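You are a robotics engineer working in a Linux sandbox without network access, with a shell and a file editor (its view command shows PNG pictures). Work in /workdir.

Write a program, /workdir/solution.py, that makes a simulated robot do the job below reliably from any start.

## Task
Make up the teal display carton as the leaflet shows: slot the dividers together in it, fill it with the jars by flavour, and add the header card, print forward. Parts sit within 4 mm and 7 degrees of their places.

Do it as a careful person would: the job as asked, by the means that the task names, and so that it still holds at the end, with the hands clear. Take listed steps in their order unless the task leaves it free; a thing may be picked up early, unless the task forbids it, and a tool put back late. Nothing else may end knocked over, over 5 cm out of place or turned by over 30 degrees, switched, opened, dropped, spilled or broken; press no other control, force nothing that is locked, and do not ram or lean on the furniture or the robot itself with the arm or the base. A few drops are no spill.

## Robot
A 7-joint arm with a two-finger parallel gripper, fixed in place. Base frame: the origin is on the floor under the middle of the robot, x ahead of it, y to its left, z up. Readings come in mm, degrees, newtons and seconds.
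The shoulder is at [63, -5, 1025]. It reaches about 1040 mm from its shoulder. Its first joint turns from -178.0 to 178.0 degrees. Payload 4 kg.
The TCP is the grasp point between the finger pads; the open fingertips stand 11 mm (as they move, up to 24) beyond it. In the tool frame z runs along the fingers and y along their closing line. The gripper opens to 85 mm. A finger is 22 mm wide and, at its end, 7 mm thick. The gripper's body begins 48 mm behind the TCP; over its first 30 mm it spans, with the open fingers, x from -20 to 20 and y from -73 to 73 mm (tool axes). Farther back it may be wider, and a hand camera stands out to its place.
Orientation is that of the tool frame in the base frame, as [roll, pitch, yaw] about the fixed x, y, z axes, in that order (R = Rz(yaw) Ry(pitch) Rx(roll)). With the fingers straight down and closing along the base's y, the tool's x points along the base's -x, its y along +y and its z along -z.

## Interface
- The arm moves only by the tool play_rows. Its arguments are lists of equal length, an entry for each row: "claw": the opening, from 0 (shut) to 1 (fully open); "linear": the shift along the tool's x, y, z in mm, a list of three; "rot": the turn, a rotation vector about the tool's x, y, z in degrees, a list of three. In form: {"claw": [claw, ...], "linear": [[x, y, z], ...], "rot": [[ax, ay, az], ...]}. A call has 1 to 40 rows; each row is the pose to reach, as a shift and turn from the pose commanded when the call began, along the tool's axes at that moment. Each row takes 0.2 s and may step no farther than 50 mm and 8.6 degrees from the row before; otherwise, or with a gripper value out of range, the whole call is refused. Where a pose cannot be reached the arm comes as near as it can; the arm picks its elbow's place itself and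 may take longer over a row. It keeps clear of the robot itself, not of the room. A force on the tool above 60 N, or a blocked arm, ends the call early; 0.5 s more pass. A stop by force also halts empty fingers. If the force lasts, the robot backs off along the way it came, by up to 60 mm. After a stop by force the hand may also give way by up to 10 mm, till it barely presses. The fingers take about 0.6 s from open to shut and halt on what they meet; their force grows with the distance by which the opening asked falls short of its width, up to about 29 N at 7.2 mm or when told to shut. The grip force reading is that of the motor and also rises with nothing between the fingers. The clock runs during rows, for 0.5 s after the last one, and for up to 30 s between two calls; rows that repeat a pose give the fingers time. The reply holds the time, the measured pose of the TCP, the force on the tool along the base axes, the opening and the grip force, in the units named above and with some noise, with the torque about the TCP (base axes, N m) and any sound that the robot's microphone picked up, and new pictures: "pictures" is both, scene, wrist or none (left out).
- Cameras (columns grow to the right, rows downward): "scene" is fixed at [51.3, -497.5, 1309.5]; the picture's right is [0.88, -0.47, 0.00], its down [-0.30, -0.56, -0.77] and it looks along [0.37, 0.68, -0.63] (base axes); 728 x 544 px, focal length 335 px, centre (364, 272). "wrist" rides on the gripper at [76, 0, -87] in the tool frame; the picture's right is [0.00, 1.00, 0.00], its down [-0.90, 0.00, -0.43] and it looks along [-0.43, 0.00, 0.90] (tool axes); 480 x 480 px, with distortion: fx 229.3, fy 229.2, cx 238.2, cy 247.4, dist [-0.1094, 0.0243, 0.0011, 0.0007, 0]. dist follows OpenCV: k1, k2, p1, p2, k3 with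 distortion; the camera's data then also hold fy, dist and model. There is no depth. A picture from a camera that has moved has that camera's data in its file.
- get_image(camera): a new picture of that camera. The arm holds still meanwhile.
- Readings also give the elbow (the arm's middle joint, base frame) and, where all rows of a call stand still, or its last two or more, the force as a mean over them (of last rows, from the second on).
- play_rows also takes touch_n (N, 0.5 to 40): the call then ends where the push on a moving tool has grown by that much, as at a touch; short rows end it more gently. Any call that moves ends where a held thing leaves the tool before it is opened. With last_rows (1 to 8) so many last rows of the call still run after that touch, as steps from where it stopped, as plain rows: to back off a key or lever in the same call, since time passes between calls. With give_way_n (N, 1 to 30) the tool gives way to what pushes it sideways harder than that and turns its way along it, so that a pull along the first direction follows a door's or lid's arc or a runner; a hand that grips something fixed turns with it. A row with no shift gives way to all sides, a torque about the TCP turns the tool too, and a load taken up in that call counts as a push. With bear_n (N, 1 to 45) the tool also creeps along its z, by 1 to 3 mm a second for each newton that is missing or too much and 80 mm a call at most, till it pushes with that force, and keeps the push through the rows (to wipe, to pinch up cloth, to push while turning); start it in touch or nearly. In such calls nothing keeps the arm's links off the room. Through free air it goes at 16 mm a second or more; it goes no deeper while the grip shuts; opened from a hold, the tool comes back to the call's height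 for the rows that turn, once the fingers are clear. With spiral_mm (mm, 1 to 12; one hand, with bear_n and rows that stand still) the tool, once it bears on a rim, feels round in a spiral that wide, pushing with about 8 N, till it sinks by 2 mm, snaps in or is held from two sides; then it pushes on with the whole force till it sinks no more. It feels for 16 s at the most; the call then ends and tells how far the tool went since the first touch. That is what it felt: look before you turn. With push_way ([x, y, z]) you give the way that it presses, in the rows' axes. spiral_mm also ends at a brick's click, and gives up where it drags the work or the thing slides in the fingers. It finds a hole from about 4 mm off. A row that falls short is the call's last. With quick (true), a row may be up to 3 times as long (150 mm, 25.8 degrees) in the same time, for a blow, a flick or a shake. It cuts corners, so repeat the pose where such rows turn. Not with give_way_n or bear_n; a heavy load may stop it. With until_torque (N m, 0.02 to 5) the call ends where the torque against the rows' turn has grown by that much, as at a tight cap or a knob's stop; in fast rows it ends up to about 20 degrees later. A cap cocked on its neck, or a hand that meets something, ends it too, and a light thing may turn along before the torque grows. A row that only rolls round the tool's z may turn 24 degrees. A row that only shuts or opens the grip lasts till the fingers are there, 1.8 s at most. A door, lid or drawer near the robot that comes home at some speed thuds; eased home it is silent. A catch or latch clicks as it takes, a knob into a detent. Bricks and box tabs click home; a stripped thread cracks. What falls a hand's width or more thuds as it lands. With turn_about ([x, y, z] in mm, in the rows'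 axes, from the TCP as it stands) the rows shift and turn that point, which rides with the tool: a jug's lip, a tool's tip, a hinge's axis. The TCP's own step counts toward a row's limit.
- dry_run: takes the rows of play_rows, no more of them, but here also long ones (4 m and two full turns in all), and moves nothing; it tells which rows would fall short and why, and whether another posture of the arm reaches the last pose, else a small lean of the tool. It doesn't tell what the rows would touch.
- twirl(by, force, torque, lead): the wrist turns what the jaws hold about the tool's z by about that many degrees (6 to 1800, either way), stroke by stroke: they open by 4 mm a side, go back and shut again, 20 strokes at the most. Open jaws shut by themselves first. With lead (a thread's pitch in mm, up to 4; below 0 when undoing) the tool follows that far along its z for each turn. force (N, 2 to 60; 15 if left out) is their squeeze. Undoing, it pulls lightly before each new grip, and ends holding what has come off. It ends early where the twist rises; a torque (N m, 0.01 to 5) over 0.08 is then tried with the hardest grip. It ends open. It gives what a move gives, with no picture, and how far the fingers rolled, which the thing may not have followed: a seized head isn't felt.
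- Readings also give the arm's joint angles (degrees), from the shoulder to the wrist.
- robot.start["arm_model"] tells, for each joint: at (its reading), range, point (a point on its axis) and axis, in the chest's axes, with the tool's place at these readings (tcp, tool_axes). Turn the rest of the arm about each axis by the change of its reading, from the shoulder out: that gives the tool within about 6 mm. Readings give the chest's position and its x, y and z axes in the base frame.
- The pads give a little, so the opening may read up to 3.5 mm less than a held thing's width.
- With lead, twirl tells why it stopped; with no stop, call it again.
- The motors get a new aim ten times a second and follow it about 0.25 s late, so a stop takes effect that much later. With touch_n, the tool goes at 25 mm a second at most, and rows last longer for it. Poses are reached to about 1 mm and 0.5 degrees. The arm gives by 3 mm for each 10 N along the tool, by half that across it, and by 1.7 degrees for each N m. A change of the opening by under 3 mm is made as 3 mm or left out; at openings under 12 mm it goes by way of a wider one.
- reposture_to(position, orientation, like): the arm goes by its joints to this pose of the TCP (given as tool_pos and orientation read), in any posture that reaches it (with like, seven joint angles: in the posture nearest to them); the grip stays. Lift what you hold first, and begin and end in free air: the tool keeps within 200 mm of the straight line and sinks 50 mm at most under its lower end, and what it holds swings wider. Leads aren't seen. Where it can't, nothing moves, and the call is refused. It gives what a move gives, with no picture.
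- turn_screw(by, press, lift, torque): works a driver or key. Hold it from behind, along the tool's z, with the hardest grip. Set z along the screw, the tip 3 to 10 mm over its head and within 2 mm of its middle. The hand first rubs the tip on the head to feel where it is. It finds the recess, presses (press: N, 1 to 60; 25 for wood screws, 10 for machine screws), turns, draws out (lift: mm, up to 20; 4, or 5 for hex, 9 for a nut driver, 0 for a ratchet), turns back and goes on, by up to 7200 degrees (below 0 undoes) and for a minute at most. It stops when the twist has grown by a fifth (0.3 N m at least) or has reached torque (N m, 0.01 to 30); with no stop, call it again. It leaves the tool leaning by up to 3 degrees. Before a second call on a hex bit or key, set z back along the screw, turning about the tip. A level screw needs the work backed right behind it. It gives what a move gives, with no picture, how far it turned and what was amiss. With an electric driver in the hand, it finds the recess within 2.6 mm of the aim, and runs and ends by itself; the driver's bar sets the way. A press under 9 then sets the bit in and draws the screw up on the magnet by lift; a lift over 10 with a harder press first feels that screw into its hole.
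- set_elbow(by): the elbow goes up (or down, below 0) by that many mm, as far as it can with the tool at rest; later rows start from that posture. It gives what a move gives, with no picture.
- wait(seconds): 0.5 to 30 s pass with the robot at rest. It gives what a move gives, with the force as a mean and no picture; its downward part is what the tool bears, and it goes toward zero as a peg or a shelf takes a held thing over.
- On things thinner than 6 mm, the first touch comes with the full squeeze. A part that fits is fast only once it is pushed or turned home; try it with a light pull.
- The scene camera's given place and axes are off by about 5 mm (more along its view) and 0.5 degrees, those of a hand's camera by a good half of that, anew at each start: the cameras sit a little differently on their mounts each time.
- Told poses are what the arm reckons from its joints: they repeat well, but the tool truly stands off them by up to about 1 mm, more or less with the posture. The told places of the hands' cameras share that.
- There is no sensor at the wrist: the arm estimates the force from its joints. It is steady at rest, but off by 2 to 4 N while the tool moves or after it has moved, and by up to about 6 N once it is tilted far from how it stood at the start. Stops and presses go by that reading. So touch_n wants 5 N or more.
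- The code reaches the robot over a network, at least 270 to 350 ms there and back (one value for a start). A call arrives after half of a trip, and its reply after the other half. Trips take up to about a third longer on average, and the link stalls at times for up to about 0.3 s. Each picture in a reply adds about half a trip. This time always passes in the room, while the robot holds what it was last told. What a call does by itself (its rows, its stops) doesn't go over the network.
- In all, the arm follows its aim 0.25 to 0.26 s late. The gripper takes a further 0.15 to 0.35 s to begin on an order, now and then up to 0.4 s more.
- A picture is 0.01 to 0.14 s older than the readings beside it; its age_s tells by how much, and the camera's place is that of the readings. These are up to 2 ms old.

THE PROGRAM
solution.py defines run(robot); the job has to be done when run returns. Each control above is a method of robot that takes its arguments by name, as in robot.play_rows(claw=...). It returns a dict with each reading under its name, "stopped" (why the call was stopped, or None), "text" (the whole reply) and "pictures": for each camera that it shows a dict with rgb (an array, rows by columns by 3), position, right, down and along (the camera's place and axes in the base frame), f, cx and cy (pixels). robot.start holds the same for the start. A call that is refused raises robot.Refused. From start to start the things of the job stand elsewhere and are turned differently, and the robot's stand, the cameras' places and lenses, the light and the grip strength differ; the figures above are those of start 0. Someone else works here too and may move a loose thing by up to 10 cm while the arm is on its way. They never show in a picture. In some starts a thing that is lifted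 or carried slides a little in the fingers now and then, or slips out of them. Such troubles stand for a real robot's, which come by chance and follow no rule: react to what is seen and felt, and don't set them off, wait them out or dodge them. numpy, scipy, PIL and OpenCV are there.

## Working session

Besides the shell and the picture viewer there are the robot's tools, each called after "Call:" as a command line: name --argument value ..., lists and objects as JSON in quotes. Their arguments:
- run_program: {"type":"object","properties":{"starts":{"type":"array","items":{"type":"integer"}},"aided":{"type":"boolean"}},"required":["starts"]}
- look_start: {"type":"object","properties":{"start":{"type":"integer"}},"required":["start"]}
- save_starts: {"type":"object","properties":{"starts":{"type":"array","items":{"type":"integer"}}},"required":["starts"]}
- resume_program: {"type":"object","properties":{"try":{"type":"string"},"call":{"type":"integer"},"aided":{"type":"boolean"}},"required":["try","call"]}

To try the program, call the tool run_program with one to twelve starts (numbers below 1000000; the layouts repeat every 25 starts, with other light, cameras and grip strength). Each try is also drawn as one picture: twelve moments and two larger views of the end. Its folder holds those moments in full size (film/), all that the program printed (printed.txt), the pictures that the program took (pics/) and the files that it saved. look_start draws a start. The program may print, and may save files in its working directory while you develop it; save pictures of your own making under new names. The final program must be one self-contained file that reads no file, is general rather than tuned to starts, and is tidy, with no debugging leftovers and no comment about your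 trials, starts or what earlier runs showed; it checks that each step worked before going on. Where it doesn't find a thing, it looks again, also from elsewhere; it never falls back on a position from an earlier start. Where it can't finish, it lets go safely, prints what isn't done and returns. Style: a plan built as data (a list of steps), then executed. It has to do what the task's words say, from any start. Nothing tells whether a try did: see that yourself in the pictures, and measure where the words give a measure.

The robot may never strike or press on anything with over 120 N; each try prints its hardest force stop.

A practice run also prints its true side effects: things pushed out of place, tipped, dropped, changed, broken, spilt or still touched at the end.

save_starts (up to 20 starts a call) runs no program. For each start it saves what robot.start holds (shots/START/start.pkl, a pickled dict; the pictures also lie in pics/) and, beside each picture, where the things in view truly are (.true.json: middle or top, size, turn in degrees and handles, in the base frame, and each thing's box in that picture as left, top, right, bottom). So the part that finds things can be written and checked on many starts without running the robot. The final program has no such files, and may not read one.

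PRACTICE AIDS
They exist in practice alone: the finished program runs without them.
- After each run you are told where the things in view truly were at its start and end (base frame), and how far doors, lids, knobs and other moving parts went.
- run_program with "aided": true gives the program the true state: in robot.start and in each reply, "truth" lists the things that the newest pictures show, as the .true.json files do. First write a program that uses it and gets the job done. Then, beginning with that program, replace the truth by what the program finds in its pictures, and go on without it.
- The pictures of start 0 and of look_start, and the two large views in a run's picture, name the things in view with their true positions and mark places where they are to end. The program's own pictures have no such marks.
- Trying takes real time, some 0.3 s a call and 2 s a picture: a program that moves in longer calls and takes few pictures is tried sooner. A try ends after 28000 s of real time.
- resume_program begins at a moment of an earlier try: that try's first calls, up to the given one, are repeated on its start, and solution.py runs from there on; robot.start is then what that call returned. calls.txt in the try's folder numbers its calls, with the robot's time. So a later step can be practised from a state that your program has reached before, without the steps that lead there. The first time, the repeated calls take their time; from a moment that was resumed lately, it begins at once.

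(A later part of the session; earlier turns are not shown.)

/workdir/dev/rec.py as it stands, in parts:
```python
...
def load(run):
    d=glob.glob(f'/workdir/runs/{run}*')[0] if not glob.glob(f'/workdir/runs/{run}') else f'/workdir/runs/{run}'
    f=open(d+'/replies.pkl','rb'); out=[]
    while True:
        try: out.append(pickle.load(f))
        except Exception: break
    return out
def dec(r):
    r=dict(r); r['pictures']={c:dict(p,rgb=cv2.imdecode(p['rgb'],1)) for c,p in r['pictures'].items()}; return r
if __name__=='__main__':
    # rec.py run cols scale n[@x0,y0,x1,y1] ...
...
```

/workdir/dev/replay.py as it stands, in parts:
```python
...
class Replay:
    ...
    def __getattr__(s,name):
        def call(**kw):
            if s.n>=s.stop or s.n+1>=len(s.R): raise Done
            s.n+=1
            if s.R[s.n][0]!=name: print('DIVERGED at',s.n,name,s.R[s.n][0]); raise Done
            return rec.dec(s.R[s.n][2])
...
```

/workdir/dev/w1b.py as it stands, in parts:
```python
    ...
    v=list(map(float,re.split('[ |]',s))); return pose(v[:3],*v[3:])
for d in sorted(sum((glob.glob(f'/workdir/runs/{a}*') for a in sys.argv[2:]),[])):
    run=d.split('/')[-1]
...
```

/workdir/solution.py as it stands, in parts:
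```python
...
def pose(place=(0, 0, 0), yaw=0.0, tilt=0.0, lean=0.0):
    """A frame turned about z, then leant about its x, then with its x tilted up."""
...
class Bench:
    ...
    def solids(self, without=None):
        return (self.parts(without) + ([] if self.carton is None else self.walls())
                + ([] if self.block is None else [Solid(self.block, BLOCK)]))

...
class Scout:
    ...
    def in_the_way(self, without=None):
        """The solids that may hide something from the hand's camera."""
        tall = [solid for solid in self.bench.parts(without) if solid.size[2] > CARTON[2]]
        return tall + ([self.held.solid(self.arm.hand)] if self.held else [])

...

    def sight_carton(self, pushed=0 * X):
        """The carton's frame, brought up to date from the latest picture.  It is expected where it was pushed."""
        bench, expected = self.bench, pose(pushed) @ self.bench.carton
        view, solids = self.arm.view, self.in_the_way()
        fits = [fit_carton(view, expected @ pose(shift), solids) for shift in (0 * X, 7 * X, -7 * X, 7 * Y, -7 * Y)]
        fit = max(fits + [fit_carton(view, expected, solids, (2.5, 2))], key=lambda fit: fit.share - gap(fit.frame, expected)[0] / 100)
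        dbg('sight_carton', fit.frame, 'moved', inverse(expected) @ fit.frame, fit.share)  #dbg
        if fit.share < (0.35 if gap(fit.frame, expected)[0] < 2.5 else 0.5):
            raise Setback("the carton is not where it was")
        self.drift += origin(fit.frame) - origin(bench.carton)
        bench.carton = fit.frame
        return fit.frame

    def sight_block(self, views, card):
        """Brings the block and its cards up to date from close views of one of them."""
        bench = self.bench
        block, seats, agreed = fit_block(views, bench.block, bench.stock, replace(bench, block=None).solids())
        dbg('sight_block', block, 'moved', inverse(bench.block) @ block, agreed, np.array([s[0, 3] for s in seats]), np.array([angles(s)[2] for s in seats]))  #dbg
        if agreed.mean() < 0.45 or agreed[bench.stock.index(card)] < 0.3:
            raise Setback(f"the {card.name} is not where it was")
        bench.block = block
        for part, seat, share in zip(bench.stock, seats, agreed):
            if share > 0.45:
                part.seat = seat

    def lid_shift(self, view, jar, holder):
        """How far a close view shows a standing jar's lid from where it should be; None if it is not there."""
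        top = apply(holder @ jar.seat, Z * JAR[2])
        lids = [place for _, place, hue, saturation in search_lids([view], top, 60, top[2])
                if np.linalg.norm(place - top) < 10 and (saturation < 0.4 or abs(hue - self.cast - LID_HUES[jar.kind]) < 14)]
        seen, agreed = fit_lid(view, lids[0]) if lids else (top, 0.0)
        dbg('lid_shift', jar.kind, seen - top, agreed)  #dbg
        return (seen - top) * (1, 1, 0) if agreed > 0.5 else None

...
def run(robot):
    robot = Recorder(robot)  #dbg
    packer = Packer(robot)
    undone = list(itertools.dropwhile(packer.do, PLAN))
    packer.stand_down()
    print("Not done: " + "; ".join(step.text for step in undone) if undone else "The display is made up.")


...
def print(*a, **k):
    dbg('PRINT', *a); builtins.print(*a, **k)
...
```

```bash
cd /workdir/dev && cat rec.py | head -20; mkdir -p sets && cat > cap.py <<'E'
import sys,glob,types,pickle,copy,numpy as np,cv2,os
import rec
from multiprocessing import Pool
cv2.setNumThreads(1)
class Done(BaseException): pass
class Replay:
    class Refused(Exception): pass
    def __init__(s,run): s.R=rec.load(run); s.start=rec.dec(s.R[0][2]); s.n=0; s.truth=[]
    def __getattr__(s,name):
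        def call(**kw):
            if s.n+1>=len(s.R): raise Done
            s.n+=1
            if s.R[s.n][0]!=name: print('DIVERGED at',s.n); raise Done
            r=rec.dec(s.R[s.n][2]); t=r.get('truth') or []
            s.truth=t.get('things',[]) if isinstance(t,dict) else t
            return r
        return call
def one(run):
    if os.path.exists(f'sets/{run}.pkl'): return
    m=types.ModuleType('sol'); sys.modules['sol']=m
    exec(compile(open(f'/workdir/runs/{run}/solution.py').read(),'sol','exec'),m.__dict__); m.print=lambda *a:None
    R=Replay(run); out=[]
    V=lambda v: dict(vars(v),rgb=cv2.imencode('.png',v.rgb.astype(np.uint8))[1]); S=lambda ss:[dict(vars(x)) for x in ss]
    def hook(name,f):
        old=getattr(m.Scout,name)
        def new(s,*a): out.append((name,run,R.n,R.truth,*f(s,*a))); return old(s,*a)
        setattr(m.Scout,name,new)
    hook('sight_carton',lambda s,p=np.zeros(3):(V(s.arm.view),m.pose(p)@s.bench.carton,S(s.in_the_way())))
    hook('sight_block',lambda s,vs,c:([V(v) for v in vs],s.bench.block,S(s.bench.stock),s.bench.stock.index(c),S(m.replace(s.bench,block=None).solids())))
    hook('lid_shift',lambda s,v,j,h:(V(v),j.kind,h@j.seat,s.cast))
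    try: m.run(R)
    except Done: pass
    pickle.dump(out,open(f'sets/{run}.pkl','wb'))
if __name__=='__main__':
    with Pool() as p: p.map(one,[d.split('/')[-1] for a in sys.argv[1:] for d in sorted(glob.glob(f'/workdir/runs/{a}*'))],1)
E
time OMP_NUM_THREADS=1 OPENBLAS_NUM_THREADS=1 python3 cap.py 027 033; ls sets | wc -l
```

```text
import pickle,cv2,numpy as np,sys,glob
def load(run):
    d=glob.glob(f'/workdir/runs/{run}*')[0] if not glob.glob(f'/workdir/runs/{run}') else f'/workdir/runs/{run}'
    f=open(d+'/replies.pkl','rb'); out=[]
    while True:
        try: out.append(pickle.load(f))
        except Exception: break
    return out
def dec(r):
    r=dict(r); r['pictures']={c:dict(p,rgb=cv2.imdecode(p['rgb'],1)) for c,p in r['pictures'].items()}; return r
if __name__=='__main__':
    # rec.py run cols scale n[@x0,y0,x1,y1] ...
    R=load(sys.argv[1]); cols=int(sys.argv[2]); sc=float(sys.argv[3]); T=[]
    for a in sys.argv[4:]:
        if ':' in a: r,a=a.split(':'); R=load(r)
        n,*c=a.split('@'); im=list(dec(R[int(n)][2])['pictures'].values())[0]['rgb'][:,:,::-1]
        if c: x0,y0,x1,y1=map(int,c[0].split(',')); im=im[y0:y1,x0:x1]
        im=cv2.resize(im,None,fx=sc,fy=sc,interpolation=cv2.INTER_CUBIC if sc>1 else cv2.INTER_AREA); cv2.putText(im,n,(3,14),0,0.5,(255,0,255),1); T.append(im)
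    h=max(t.shape[0] for t in T); w=max(t.shape[1] for t in T); M=np.zeros((h*-(-len(T)//cols),w*cols,3),np.uint8)
    for k,t in enumerate(T): M[k//cols*h:k//cols*h+t.shape[0],k%cols*w:k%cols*w+t.shape[1]]=t
Still running in the background as job /tmp/bash_jobs.1000/583c54b4c78d (pid 10553).
```

```bash
cd /workdir && ls -la . src dev dev/sets; cat /tmp/bash_jobs.1000/583c54b4c78d/rc /tmp/bash_jobs.1000/583c54b4c78d/stdout /tmp/bash_jobs.1000/583c54b4c78d/stderr | tail -40; wc src/*
```

```text
.:
total 148
drwxr-xr-x  13 agent agent  4096 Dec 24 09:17 .
drwxr-xr-x  22 root  root   4096 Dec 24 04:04 ..
-rw-r--r--   1 agent agent   529 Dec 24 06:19 build.py
drwxr-xr-x   3 agent agent  4096 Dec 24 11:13 dev
drwxr-xr-x   2 agent agent  4096 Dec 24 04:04 pics
drwxr-xr-x 156 agent agent  4096 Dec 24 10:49 runs
drwxr-xr-x  27 agent agent  4096 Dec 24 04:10 shots
-rw-r--r--   1 agent agent 93955 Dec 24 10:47 solution.py
drwxr-xr-x   2 agent agent  4096 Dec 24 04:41 src
drwxr-xr-x   2 agent agent  4096 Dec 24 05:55 src_v1
drwxr-xr-x   2 agent agent  4096 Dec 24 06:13 src_v2
drwxr-xr-x   2 agent agent  4096 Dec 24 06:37 src_v3
drwxr-xr-x   2 agent agent  4096 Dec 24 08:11 src_v4
drwxr-xr-x   2 agent agent  4096 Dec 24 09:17 src_v5
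drwxr-xr-x   3 agent agent  4096 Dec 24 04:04 start0

dev:
total 100944
drwxr-xr-x  3 agent agent     4096 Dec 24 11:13 .
drwxr-xr-x 13 agent agent     4096 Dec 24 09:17 ..
-rw-r--r--  1 agent agent      700 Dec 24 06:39 a.txt
-rw-r--r--  1 agent agent      705 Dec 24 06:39 b.txt
-rw-r--r--  1 agent agent     2896 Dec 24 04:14 base.py
-rw-r--r--  1 agent agent     1088 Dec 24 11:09 cal.py
-rw-r--r--  1 agent agent     1766 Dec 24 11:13 cap.py
-rw-r--r--  1 agent agent     4223 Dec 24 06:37 e1.py
-rw-r--r--  1 agent agent     1096 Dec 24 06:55 e2.py
-rw-r--r--  1 agent agent      652 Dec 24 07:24 e3.py
-rw-r--r--  1 agent agent      413 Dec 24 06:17 ed.py
-rw-r--r--  1 agent agent     2846 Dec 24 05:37 exp1.py
-rw-r--r--  1 agent agent     2821 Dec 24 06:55 exp2.py
-rw-r--r--  1 agent agent     1943 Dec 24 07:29 exp3.py
-rw-r--r--  1 agent agent     3855 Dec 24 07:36 exp4.py
-rw-r--r--  1 agent agent     4888 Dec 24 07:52 exp5.py
-rw-r--r--  1 agent agent      533 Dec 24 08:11 exp6.py
-rw-r--r--  1 agent agent     2360 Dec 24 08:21 exp7.py
-rw-r--r--  1 agent agent     3081 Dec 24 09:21 exp8.py
-rw-r--r--  1 agent agent     3018 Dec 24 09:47 exp9.py
-rw-r--r--  1 agent agent      686 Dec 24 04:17 g1.py
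-rw-r--r--  1 agent agent     3501 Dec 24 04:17 g2.py
-rw-r--r--  1 agent agent     1150 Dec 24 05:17 hues.py
-rw-r--r--  1 agent agent     1117 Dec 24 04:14 k1.py
-rw-r--r--  1 agent agent   127516 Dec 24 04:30 layouts.png
-rw-r--r--  1 agent agent      533 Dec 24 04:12 leafs.py
-rw-r--r--  1 agent agent      674 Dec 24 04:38 lib.py
-rwxr-xr-x  1 agent agent      368 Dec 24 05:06 log.sh
-rw-r--r--  1 agent agent   907085 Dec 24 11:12 m.png
-rw-r--r--  1 agent agent  1633725 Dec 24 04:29 m2.png
-rw-r--r--  1 agent agent      850 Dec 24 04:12 mont.py
-rw-r--r--  1 agent agent  3683578 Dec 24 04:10 ov0.png
-rw-r--r--  1 agent agent  3670112 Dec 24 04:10 ov1.png
-rw-r--r--  1 agent agent  3591291 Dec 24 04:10 ov2.png
-rw-r--r--  1 agent agent  3618667 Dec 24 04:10 ov3.png
-rw-r--r--  1 agent agent   588801 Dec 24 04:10 ov4.png
-rw-r--r--  1 agent agent     1018 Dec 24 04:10 overview.py
-rw-r--r--  1 agent agent     7711 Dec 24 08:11 p1.py
-rw-r--r--  1 agent agent     3673 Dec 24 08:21 p2.py
-rw-r--r--  1 agent agent      373 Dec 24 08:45 p3.py
-rw-r--r--  1 agent agent     1293 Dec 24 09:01 p4.py
-rw-r--r--  1 agent agent     1295 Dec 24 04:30 plot.py
-rw-r--r--  1 agent agent      432 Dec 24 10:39 pv.py
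-rw-r--r--  1 agent agent     1238 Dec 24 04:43 rec.py
-rw-r--r--  1 agent agent     2049 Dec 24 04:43 replay.py
drwxr-xr-x  2 agent agent     4096 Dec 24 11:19 sets
-rw-r--r--  1 agent agent    87455 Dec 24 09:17 solution_ok1.py
-rw-r--r--  1 agent agent 85141960 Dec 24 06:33 strays.pkl
-rwxr-xr-x  1 agent agent      224 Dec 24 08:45 sum.sh
-rw-r--r--  1 agent agent     1494 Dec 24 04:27 t1.py
-rw-r--r--  1 agent agent     1629 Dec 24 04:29 t2.py
-rw-r--r--  1 agent agent     1799 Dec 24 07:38 t3.out
-rw-r--r--  1 agent agent     2168 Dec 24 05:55 t3.py
-rw-r--r--  1 agent agent      621 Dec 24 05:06 t4.py
-rw-r--r--  1 agent agent      504 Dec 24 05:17 t5.py
-rw-r--r--  1 agent agent      484 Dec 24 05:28 t6.py
-rw-r--r--  1 agent agent     1050 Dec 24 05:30 t7.py
-rw-r--r--  1 agent agent      773 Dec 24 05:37 t8.py
-rw-r--r--  1 agent agent      827 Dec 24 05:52 t9.py
-rw-r--r--  1 agent agent      260 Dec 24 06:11 u1.py
-rw-r--r--  1 agent agent      577 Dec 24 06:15 u2.py
-rw-r--r--  1 agent agent     1136 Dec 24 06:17 u3.py
-rw-r--r--  1 agent agent      762 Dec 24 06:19 u4.py
-rw-r--r--  1 agent agent     2502 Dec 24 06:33 u5.py
-rw-r--r--  1 agent agent     1012 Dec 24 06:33 u6.py
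-rw-r--r--  1 agent agent     1228 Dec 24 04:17 v.py
-rw-r--r--  1 agent agent     1632 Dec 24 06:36 w1.py
-rw-r--r--  1 agent agent     1657 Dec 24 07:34 w1b.py
-rw-r--r--  1 agent agent      562 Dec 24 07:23 w2.py
-rw-r--r--  1 agent agent     1037 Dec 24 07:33 w3.py
-rw-r--r--  1 agent agent     2451 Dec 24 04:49 x1.py
-rw-r--r--  1 agent agent     1696 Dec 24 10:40 y1.py
-rw-r--r--  1 agent agent     2523 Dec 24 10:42 y2.py
-rw-r--r--  1 agent agent      892 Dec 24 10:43 y3.py
-rw-r--r--  1 agent agent     1618 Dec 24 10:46 y4.py
-rw-r--r--  1 agent agent     1256 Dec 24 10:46 y5.py
-rw-r--r--  1 agent agent     1673 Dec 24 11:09 y6.py
-rw-r--r--  1 agent agent     2086 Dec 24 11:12 y7.py
-rw-r--r--  1 agent agent     1022 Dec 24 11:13 y8.py

dev/sets:
total 547948
drwxr-xr-x 2 agent agent     4096 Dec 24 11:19 .
drwxr-xr-x 3 agent agent     4096 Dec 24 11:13 ..
-rw-r--r-- 1 agent agent 30250937 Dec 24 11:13 027_start200.pkl
-rw-r--r-- 1 agent agent 31611683 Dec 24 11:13 027_start201.pkl
-rw-r--r-- 1 agent agent 31661934 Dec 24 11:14 027_start202.pkl
-rw-r--r-- 1 agent agent 37459026 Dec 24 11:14 027_start203.pkl
-rw-r--r-- 1 agent agent 28290435 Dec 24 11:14 027_start204.pkl
-rw-r--r-- 1 agent agent 38588437 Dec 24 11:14 027_start205.pkl
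-rw-r--r-- 1 agent agent 26694754 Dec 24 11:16 027_start207.pkl
-rw-r--r-- 1 agent agent 28390970 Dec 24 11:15 027_start214.pkl
-rw-r--r-- 1 agent agent 30755207 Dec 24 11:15 027_start216.pkl
-rw-r--r-- 1 agent agent 26836671 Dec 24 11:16 027_start219.pkl
-rw-r--r-- 1 agent agent 30401010 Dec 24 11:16 027_start221.pkl
-rw-r--r-- 1 agent agent 28606270 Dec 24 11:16 027_start224.pkl
-rw-r--r-- 1 agent agent  2206410 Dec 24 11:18 033_start401.pkl
-rw-r--r-- 1 agent agent 51330558 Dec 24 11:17 033_start404.pkl
-rw-r--r-- 1 agent agent 25697256 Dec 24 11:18 033_start501.pkl
-rw-r--r-- 1 agent agent 25641916 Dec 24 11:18 033_start510.pkl
-rw-r--r-- 1 agent agent 28315253 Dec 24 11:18 033_start513.pkl
-rw-r--r-- 1 agent agent 29167243 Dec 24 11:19 033_start521.pkl
-rw-r--r-- 1 agent agent 29135075 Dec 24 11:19 033_start524.pkl

src:
total 116
drwxr-xr-x  2 agent agent  4096 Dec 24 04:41 .
drwxr-xr-x 13 agent agent  4096 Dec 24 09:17 ..
-rw-r--r--  1 agent agent  3552 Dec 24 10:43 a_geometry.py
-rw-r--r--  1 agent agent  5957 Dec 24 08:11 b_things.py
-rw-r--r--  1 agent agent 27750 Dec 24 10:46 c_vision.py
-rw-r--r--  1 agent agent  8966 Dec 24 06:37 d_arm.py
-rw-r--r--  1 agent agent  9218 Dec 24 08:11 e_planning.py
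-rw-r--r--  1 agent agent 13918 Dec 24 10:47 f_looking.py
-rw-r--r--  1 agent agent 21327 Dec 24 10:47 g_packing.py
-rw-r--r--  1 agent agent  3205 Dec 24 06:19 z_debug.py
import pickle,cv2,numpy as np,sys,glob
def load(run):
    d=glob.glob(f'/workdir/runs/{run}*')[0] if not glob.glob(f'/workdir/runs/{run}') else f'/workdir/runs/{run}'
    f=open(d+'/replies.pkl','rb'); out=[]
    while True:
        try: out.append(pickle.load(f))
        except Exception: break
    return out
def dec(r):
    r=dict(r); r['pictures']={c:dict(p,rgb=cv2.imdecode(p['rgb'],1)) for c,p in r['pictures'].items()}; return r
if __name__=='__main__':
    # rec.py run cols scale n[@x0,y0,x1,y1] ...
    R=load(sys.argv[1]); cols=int(sys.argv[2]); sc=float(sys.argv[3]); T=[]
    for a in sys.argv[4:]:
        if ':' in a: r,a=a.split(':'); R=load(r)
        n,*c=a.split('@'); im=list(dec(R[int(n)][2])['pictures'].values())[0]['rgb'][:,:,::-1]
        if c: x0,y0,x1,y1=map(int,c[0].split(',')); im=im[y0:y1,x0:x1]
        im=cv2.resize(im,None,fx=sc,fy=sc,interpolation=cv2.INTER_CUBIC if sc>1 else cv2.INTER_AREA); cv2.putText(im,n,(3,14),0,0.5,(255,0,255),1); T.append(im)
    h=max(t.shape[0] for t in T); w=max(t.shape[1] for t in T); M=np.zeros((h*-(-len(T)//cols),w*cols,3),np.uint8)
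    for k,t in enumerate(T): M[k//cols*h:k//cols*h+t.shape[0],k%cols*w:k%cols*w+t.shape[1]]=t
  121   439  3552 src/a_geometry.py
  143   788  5957 src/b_things.py
  533  3652 27750 src/c_vision.py
  181  1072  8966 src/d_arm.py
  174  1291  9218 src/e_planning.py
  249  1622 13918 src/f_looking.py
  433  2328 21327 src/g_packing.py
   59   389  3205 src/z_debug.py
 1893 11581 93893 totalcat: /tmp/bash_jobs.1000/583c54b4c78d/rc: No such file or directory
```

```bash
cd /workdir && cat src/a_geometry.py src/b_things.py
```

```text
"""Makes up the drink mix display: dividers, jars by flavour, header card.

Lengths are in mm and angles in degrees.  A pose is a 4 x 4 matrix.  The frame of
a thing has its origin in the middle of its foot, x to its right, y to its back.
"""
import itertools
from contextlib import suppress
from copy import copy
from dataclasses import dataclass, field, replace

import cv2
import numpy as np
from scipy.ndimage import gaussian_filter1d, maximum_filter
from scipy.optimize import least_squares
from scipy.spatial.transform import Rotation


# ----------------------------------------------------------------- geometry

X, Y, Z = np.eye(3)


def wrap(angle):
    return (angle + 180.0) % 360.0 - 180.0


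def unit(v):
    return v / np.maximum(np.linalg.norm(v, axis=-1, keepdims=True), 1e-9)


def heading(angle):
    a = np.radians(angle)
    return np.stack([np.cos(a), np.sin(a), np.zeros_like(a)], -1)


def bearing(v):
    return float(np.degrees(np.arctan2(v[1], v[0])))


def pose(place=(0, 0, 0), yaw=0.0, tilt=0.0, lean=0.0):
    """A frame turned about z, then leant about its x, then with its x tilted up."""
    (ca, ct, cl), (sa, st, sl) = (f(np.radians([yaw, tilt, lean])) for f in (np.cos, np.sin))
    frame = np.eye(4)
    frame[:3, :3] = (np.array([[ca, -sa, 0], [sa, ca, 0], [0, 0, 1]])
                     @ np.array([[1, 0, 0], [0, cl, -sl], [0, sl, cl]])
                     @ np.array([[ct, 0, -st], [0, 1, 0], [st, 0, ct]]))
    frame[:3, 3] = place
    return frame


def angles(frame):
    """The yaw, tilt and lean of a frame."""
    yaw, lean, dip = Rotation.from_matrix(frame[:3, :3]).as_euler("ZXY", degrees=True)
    return np.array([yaw, -dip, lean])


def origin(frame):
    return frame[:3, 3]


def yaw_of(frame):
    return bearing(frame[:3, 0])


def inverse(frame):
    return np.linalg.inv(frame)


def apply(frame, points):
    return np.asarray(points, float) @ frame[:3, :3].T + origin(frame)


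def raised(frame, height):
    return pose(Z * height) @ frame


def turn_of(frame):
    return Rotation.from_matrix(frame[:3, :3]).as_rotvec(degrees=True)


def twist(shift, turn):
    frame = pose(shift)
    frame[:3, :3] = Rotation.from_rotvec(turn, degrees=True).as_matrix()
    return frame


def gap(a, b):
    """The distance and the angle between two poses."""
    step = inverse(a) @ b
    return np.linalg.norm(origin(step)), np.linalg.norm(turn_of(step))


@dataclass(eq=False)
class Solid:
    """A box standing on its frame's origin, with its upright edges rounded."""
    frame: np.ndarray
    size: tuple
    rounding: float = 0.0

    def distance(self, points):
        half = np.array(self.size) / 2
        local = np.abs((points - origin(self.frame)) @ self.frame[:3, :3] - Z * half[2]) - half
        x, y, z = local[..., 0] + self.rounding, local[..., 1] + self.rounding, local[..., 2]
        side = np.hypot(np.maximum(x, 0), np.maximum(y, 0)) + np.minimum(np.maximum(x, y), 0) - self.rounding
        return np.hypot(np.maximum(side, 0), np.maximum(z, 0)) + np.minimum(np.maximum(side, z), 0)


def room_at(points, solids):
    """The distance from each point to the nearest solid."""
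    return np.min([solid.distance(points) for solid in solids], 0)


def clearance(points, solids, ample=30.0):
    """The least distance between points and solids, as far as it is less than ample."""
    least = ample
    for solid in solids:
        low = points[points[:, 2] < origin(solid.frame)[2] + solid.size[2] + ample]
        least = solid.distance(low).min(initial=least)
    return least


# --------------------------------------------------------- things and plan

TABLE = 740.0                   # nominal height of the table top
CARTON = (186.0, 184.0, 54.0)
CARTON_FLOOR = 4.0
CELL = 57.0                     # pitch of the cells
GRID_Y = -4.0                   # middle of the cells in the carton
INSIDE = 84.0                   # half the width of the carton's inside
HEADER_Y = 86.0                 # the slot in the back wall
SLOT = 4.0                      # width of grooves and slots
BLOCK = (100.0, 200.0, 22.0)    # the slotted block that holds the cards
BLOCK_PITCH, BLOCK_FLOOR = 41.0, 6.0
JAR = (50.0, 50.0, 84.0)
LID_RADIUS = 24.0
CARDS = {"brown": (178.0, 3.0, 50.0), "white": (166.0, 3.0, 50.0), "header": (160.0, 3.0, 150.0)}
KIT = ("brown", "brown", "white", "white", "header")    # in the block, front to back
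LID_HUES = {"orange": 38.0, "lemon": 57.0, "guava": 123.0}


def block_slot(index):
    return pose((0, (index - 2) * BLOCK_PITCH, BLOCK_FLOOR))


def leaning(seat, lean):
    """A card's frame in the block, leant about the middle of its slot."""
    middle = Z * (BLOCK[2] - BLOCK_FLOOR) / 2
    return seat @ pose(middle, lean=lean) @ pose(-middle)


def upright(seat):
    return leaning(seat, -angles(seat)[2])


@dataclass(eq=False)
class Part:
    """A card or a jar, with its frame in whatever holds it: the block, the carton, the hand or the table."""
    kind: str
    seat: np.ndarray

    @property
    def size(self):
        return CARDS.get(self.kind, JAR)

    @property
    def name(self):
        return f"{self.kind} {'card' if self.kind in CARDS else 'jar'}"

    @property
    def middle(self):
        return apply(self.seat, Z * self.size[2] / 2)

    def solid(self, holder=np.eye(4)):
        return Solid(holder @ self.seat, self.size, 0.0 if self.kind in CARDS else JAR[0] / 2)


@dataclass
class Step:
    """A line of the plan: what it says, the Packer's method that does it and the part as it ends in the carton."""
    text: str
    action: str
    part: Part = None


def packed(kind, x, y, yaw=0.0):
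    return Part(kind, pose((x, y, CARTON_FLOOR), yaw))


ROWS = {"back": GRID_Y + CELL, "middle": GRID_Y, "front": GRID_Y - CELL}
COLUMNS = {"orange": -CELL, "lemon": 0.0, "guava": CELL}
SPARE_SLOTS = [block_slot(0), block_slot(1)]
HEADER = packed("header", 0, HEADER_Y)

PLAN = [
    Step("find the carton", "measure_carton"),
    Step("find the cards and the jars", "survey"),
    Step("slot in the back brown divider", "add_card", packed("brown", 0, GRID_Y + CELL / 2)),
    Step("slot in the front brown divider", "add_card", packed("brown", 0, GRID_Y - CELL / 2)),
    Step("bring the header within reach", "draw_block"),
    Step("slot in the left white divider", "add_card", packed("white", -CELL / 2, GRID_Y, 90)),
    Step("set the header aside to make room for the hand", "set_header_aside"),
    Step("slot in the right white divider", "add_card", packed("white", CELL / 2, GRID_Y, 90)),
    *(Step(f"put the {flavour} jar in the {row} row", "add_jar", packed(flavour, x, y))
      for row, y in ROWS.items() for flavour, x in COLUMNS.items()),
    Step("check the jars", "check_display"),
    Step("bring the header's slot within reach", "draw_carton"),
    Step("add the header card, print forward", "add_card", HEADER),
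    Step("put the carton back", "return_carton"),
    Step("check the display", "check_display"),
]


@dataclass
class Bench:
    """Where the things were last seen."""
    carton: np.ndarray = None
    block: np.ndarray = None
    stock: list = field(default_factory=lambda: [Part(kind, block_slot(k)) for k, kind in enumerate(KIT)])
    jars: list = field(default_factory=list)        # standing on the table
    strays: list = field(default_factory=list)      # jars that have come to rest in any other way
    spots: list = field(default_factory=list)       # where the jars stood at first
    contents: list = field(default_factory=list)

    @property
    def table(self):
        return TABLE if self.carton is None else origin(self.carton)[2]

    def card(self, kind):
        """The foremost card of a kind in the block."""
        return min((card for card in self.stock if card.kind == kind), key=lambda card: origin(card.seat)[1])

    def empty_slots(self):
        return [slot for slot in map(block_slot, range(len(KIT)))
                if all(gap(slot, card.seat)[0] > BLOCK_PITCH / 2 for card in self.stock)]

    def missing(self):
        """The flavours of the jars that are not accounted for."""
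        kinds = [part.kind for part in self.contents + self.jars + self.strays]
        return [flavour for flavour in COLUMNS for _ in range(len(ROWS) - kinds.count(flavour))]

    def on_carton(self, jar):
        return Solid(self.carton, (*CARTON[:2], 300)).distance(jar.middle) < JAR[0] / 3

    def parts(self, without=None):
        groups = ((self.carton, self.contents), (self.block, self.stock), (np.eye(4), self.jars + self.strays))
        return [part.solid(holder) for holder, parts in groups if holder is not None
                for part in parts if part is not without]

    def walls(self):
        wide, deep, tall = CARTON
        side, back, front = wide / 2 - INSIDE, deep / 2 - GRID_Y - INSIDE, deep / 2 + GRID_Y - INSIDE
        return [Solid(self.carton @ pose((x, y, 0)), (*size, tall)) for x, y, size in (
            ((side - wide) / 2, 0, (side, deep)), ((wide - side) / 2, 0, (side, deep)),
            (0, (deep - back) / 2, (wide, back)), (0, (front - deep) / 2, (wide, front)))]

    def solids(self, without=None):
        return (self.parts(without) + ([] if self.carton is None else self.walls())
                + ([] if self.block is None else [Solid(self.block, BLOCK)]))

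    def free_spots(self, without=None):
        """The spots, those with the most room around them first."""
        return sorted(self.spots, key=lambda spot: -room_at(origin(spot) + Z * 20, self.solids(without)))
```

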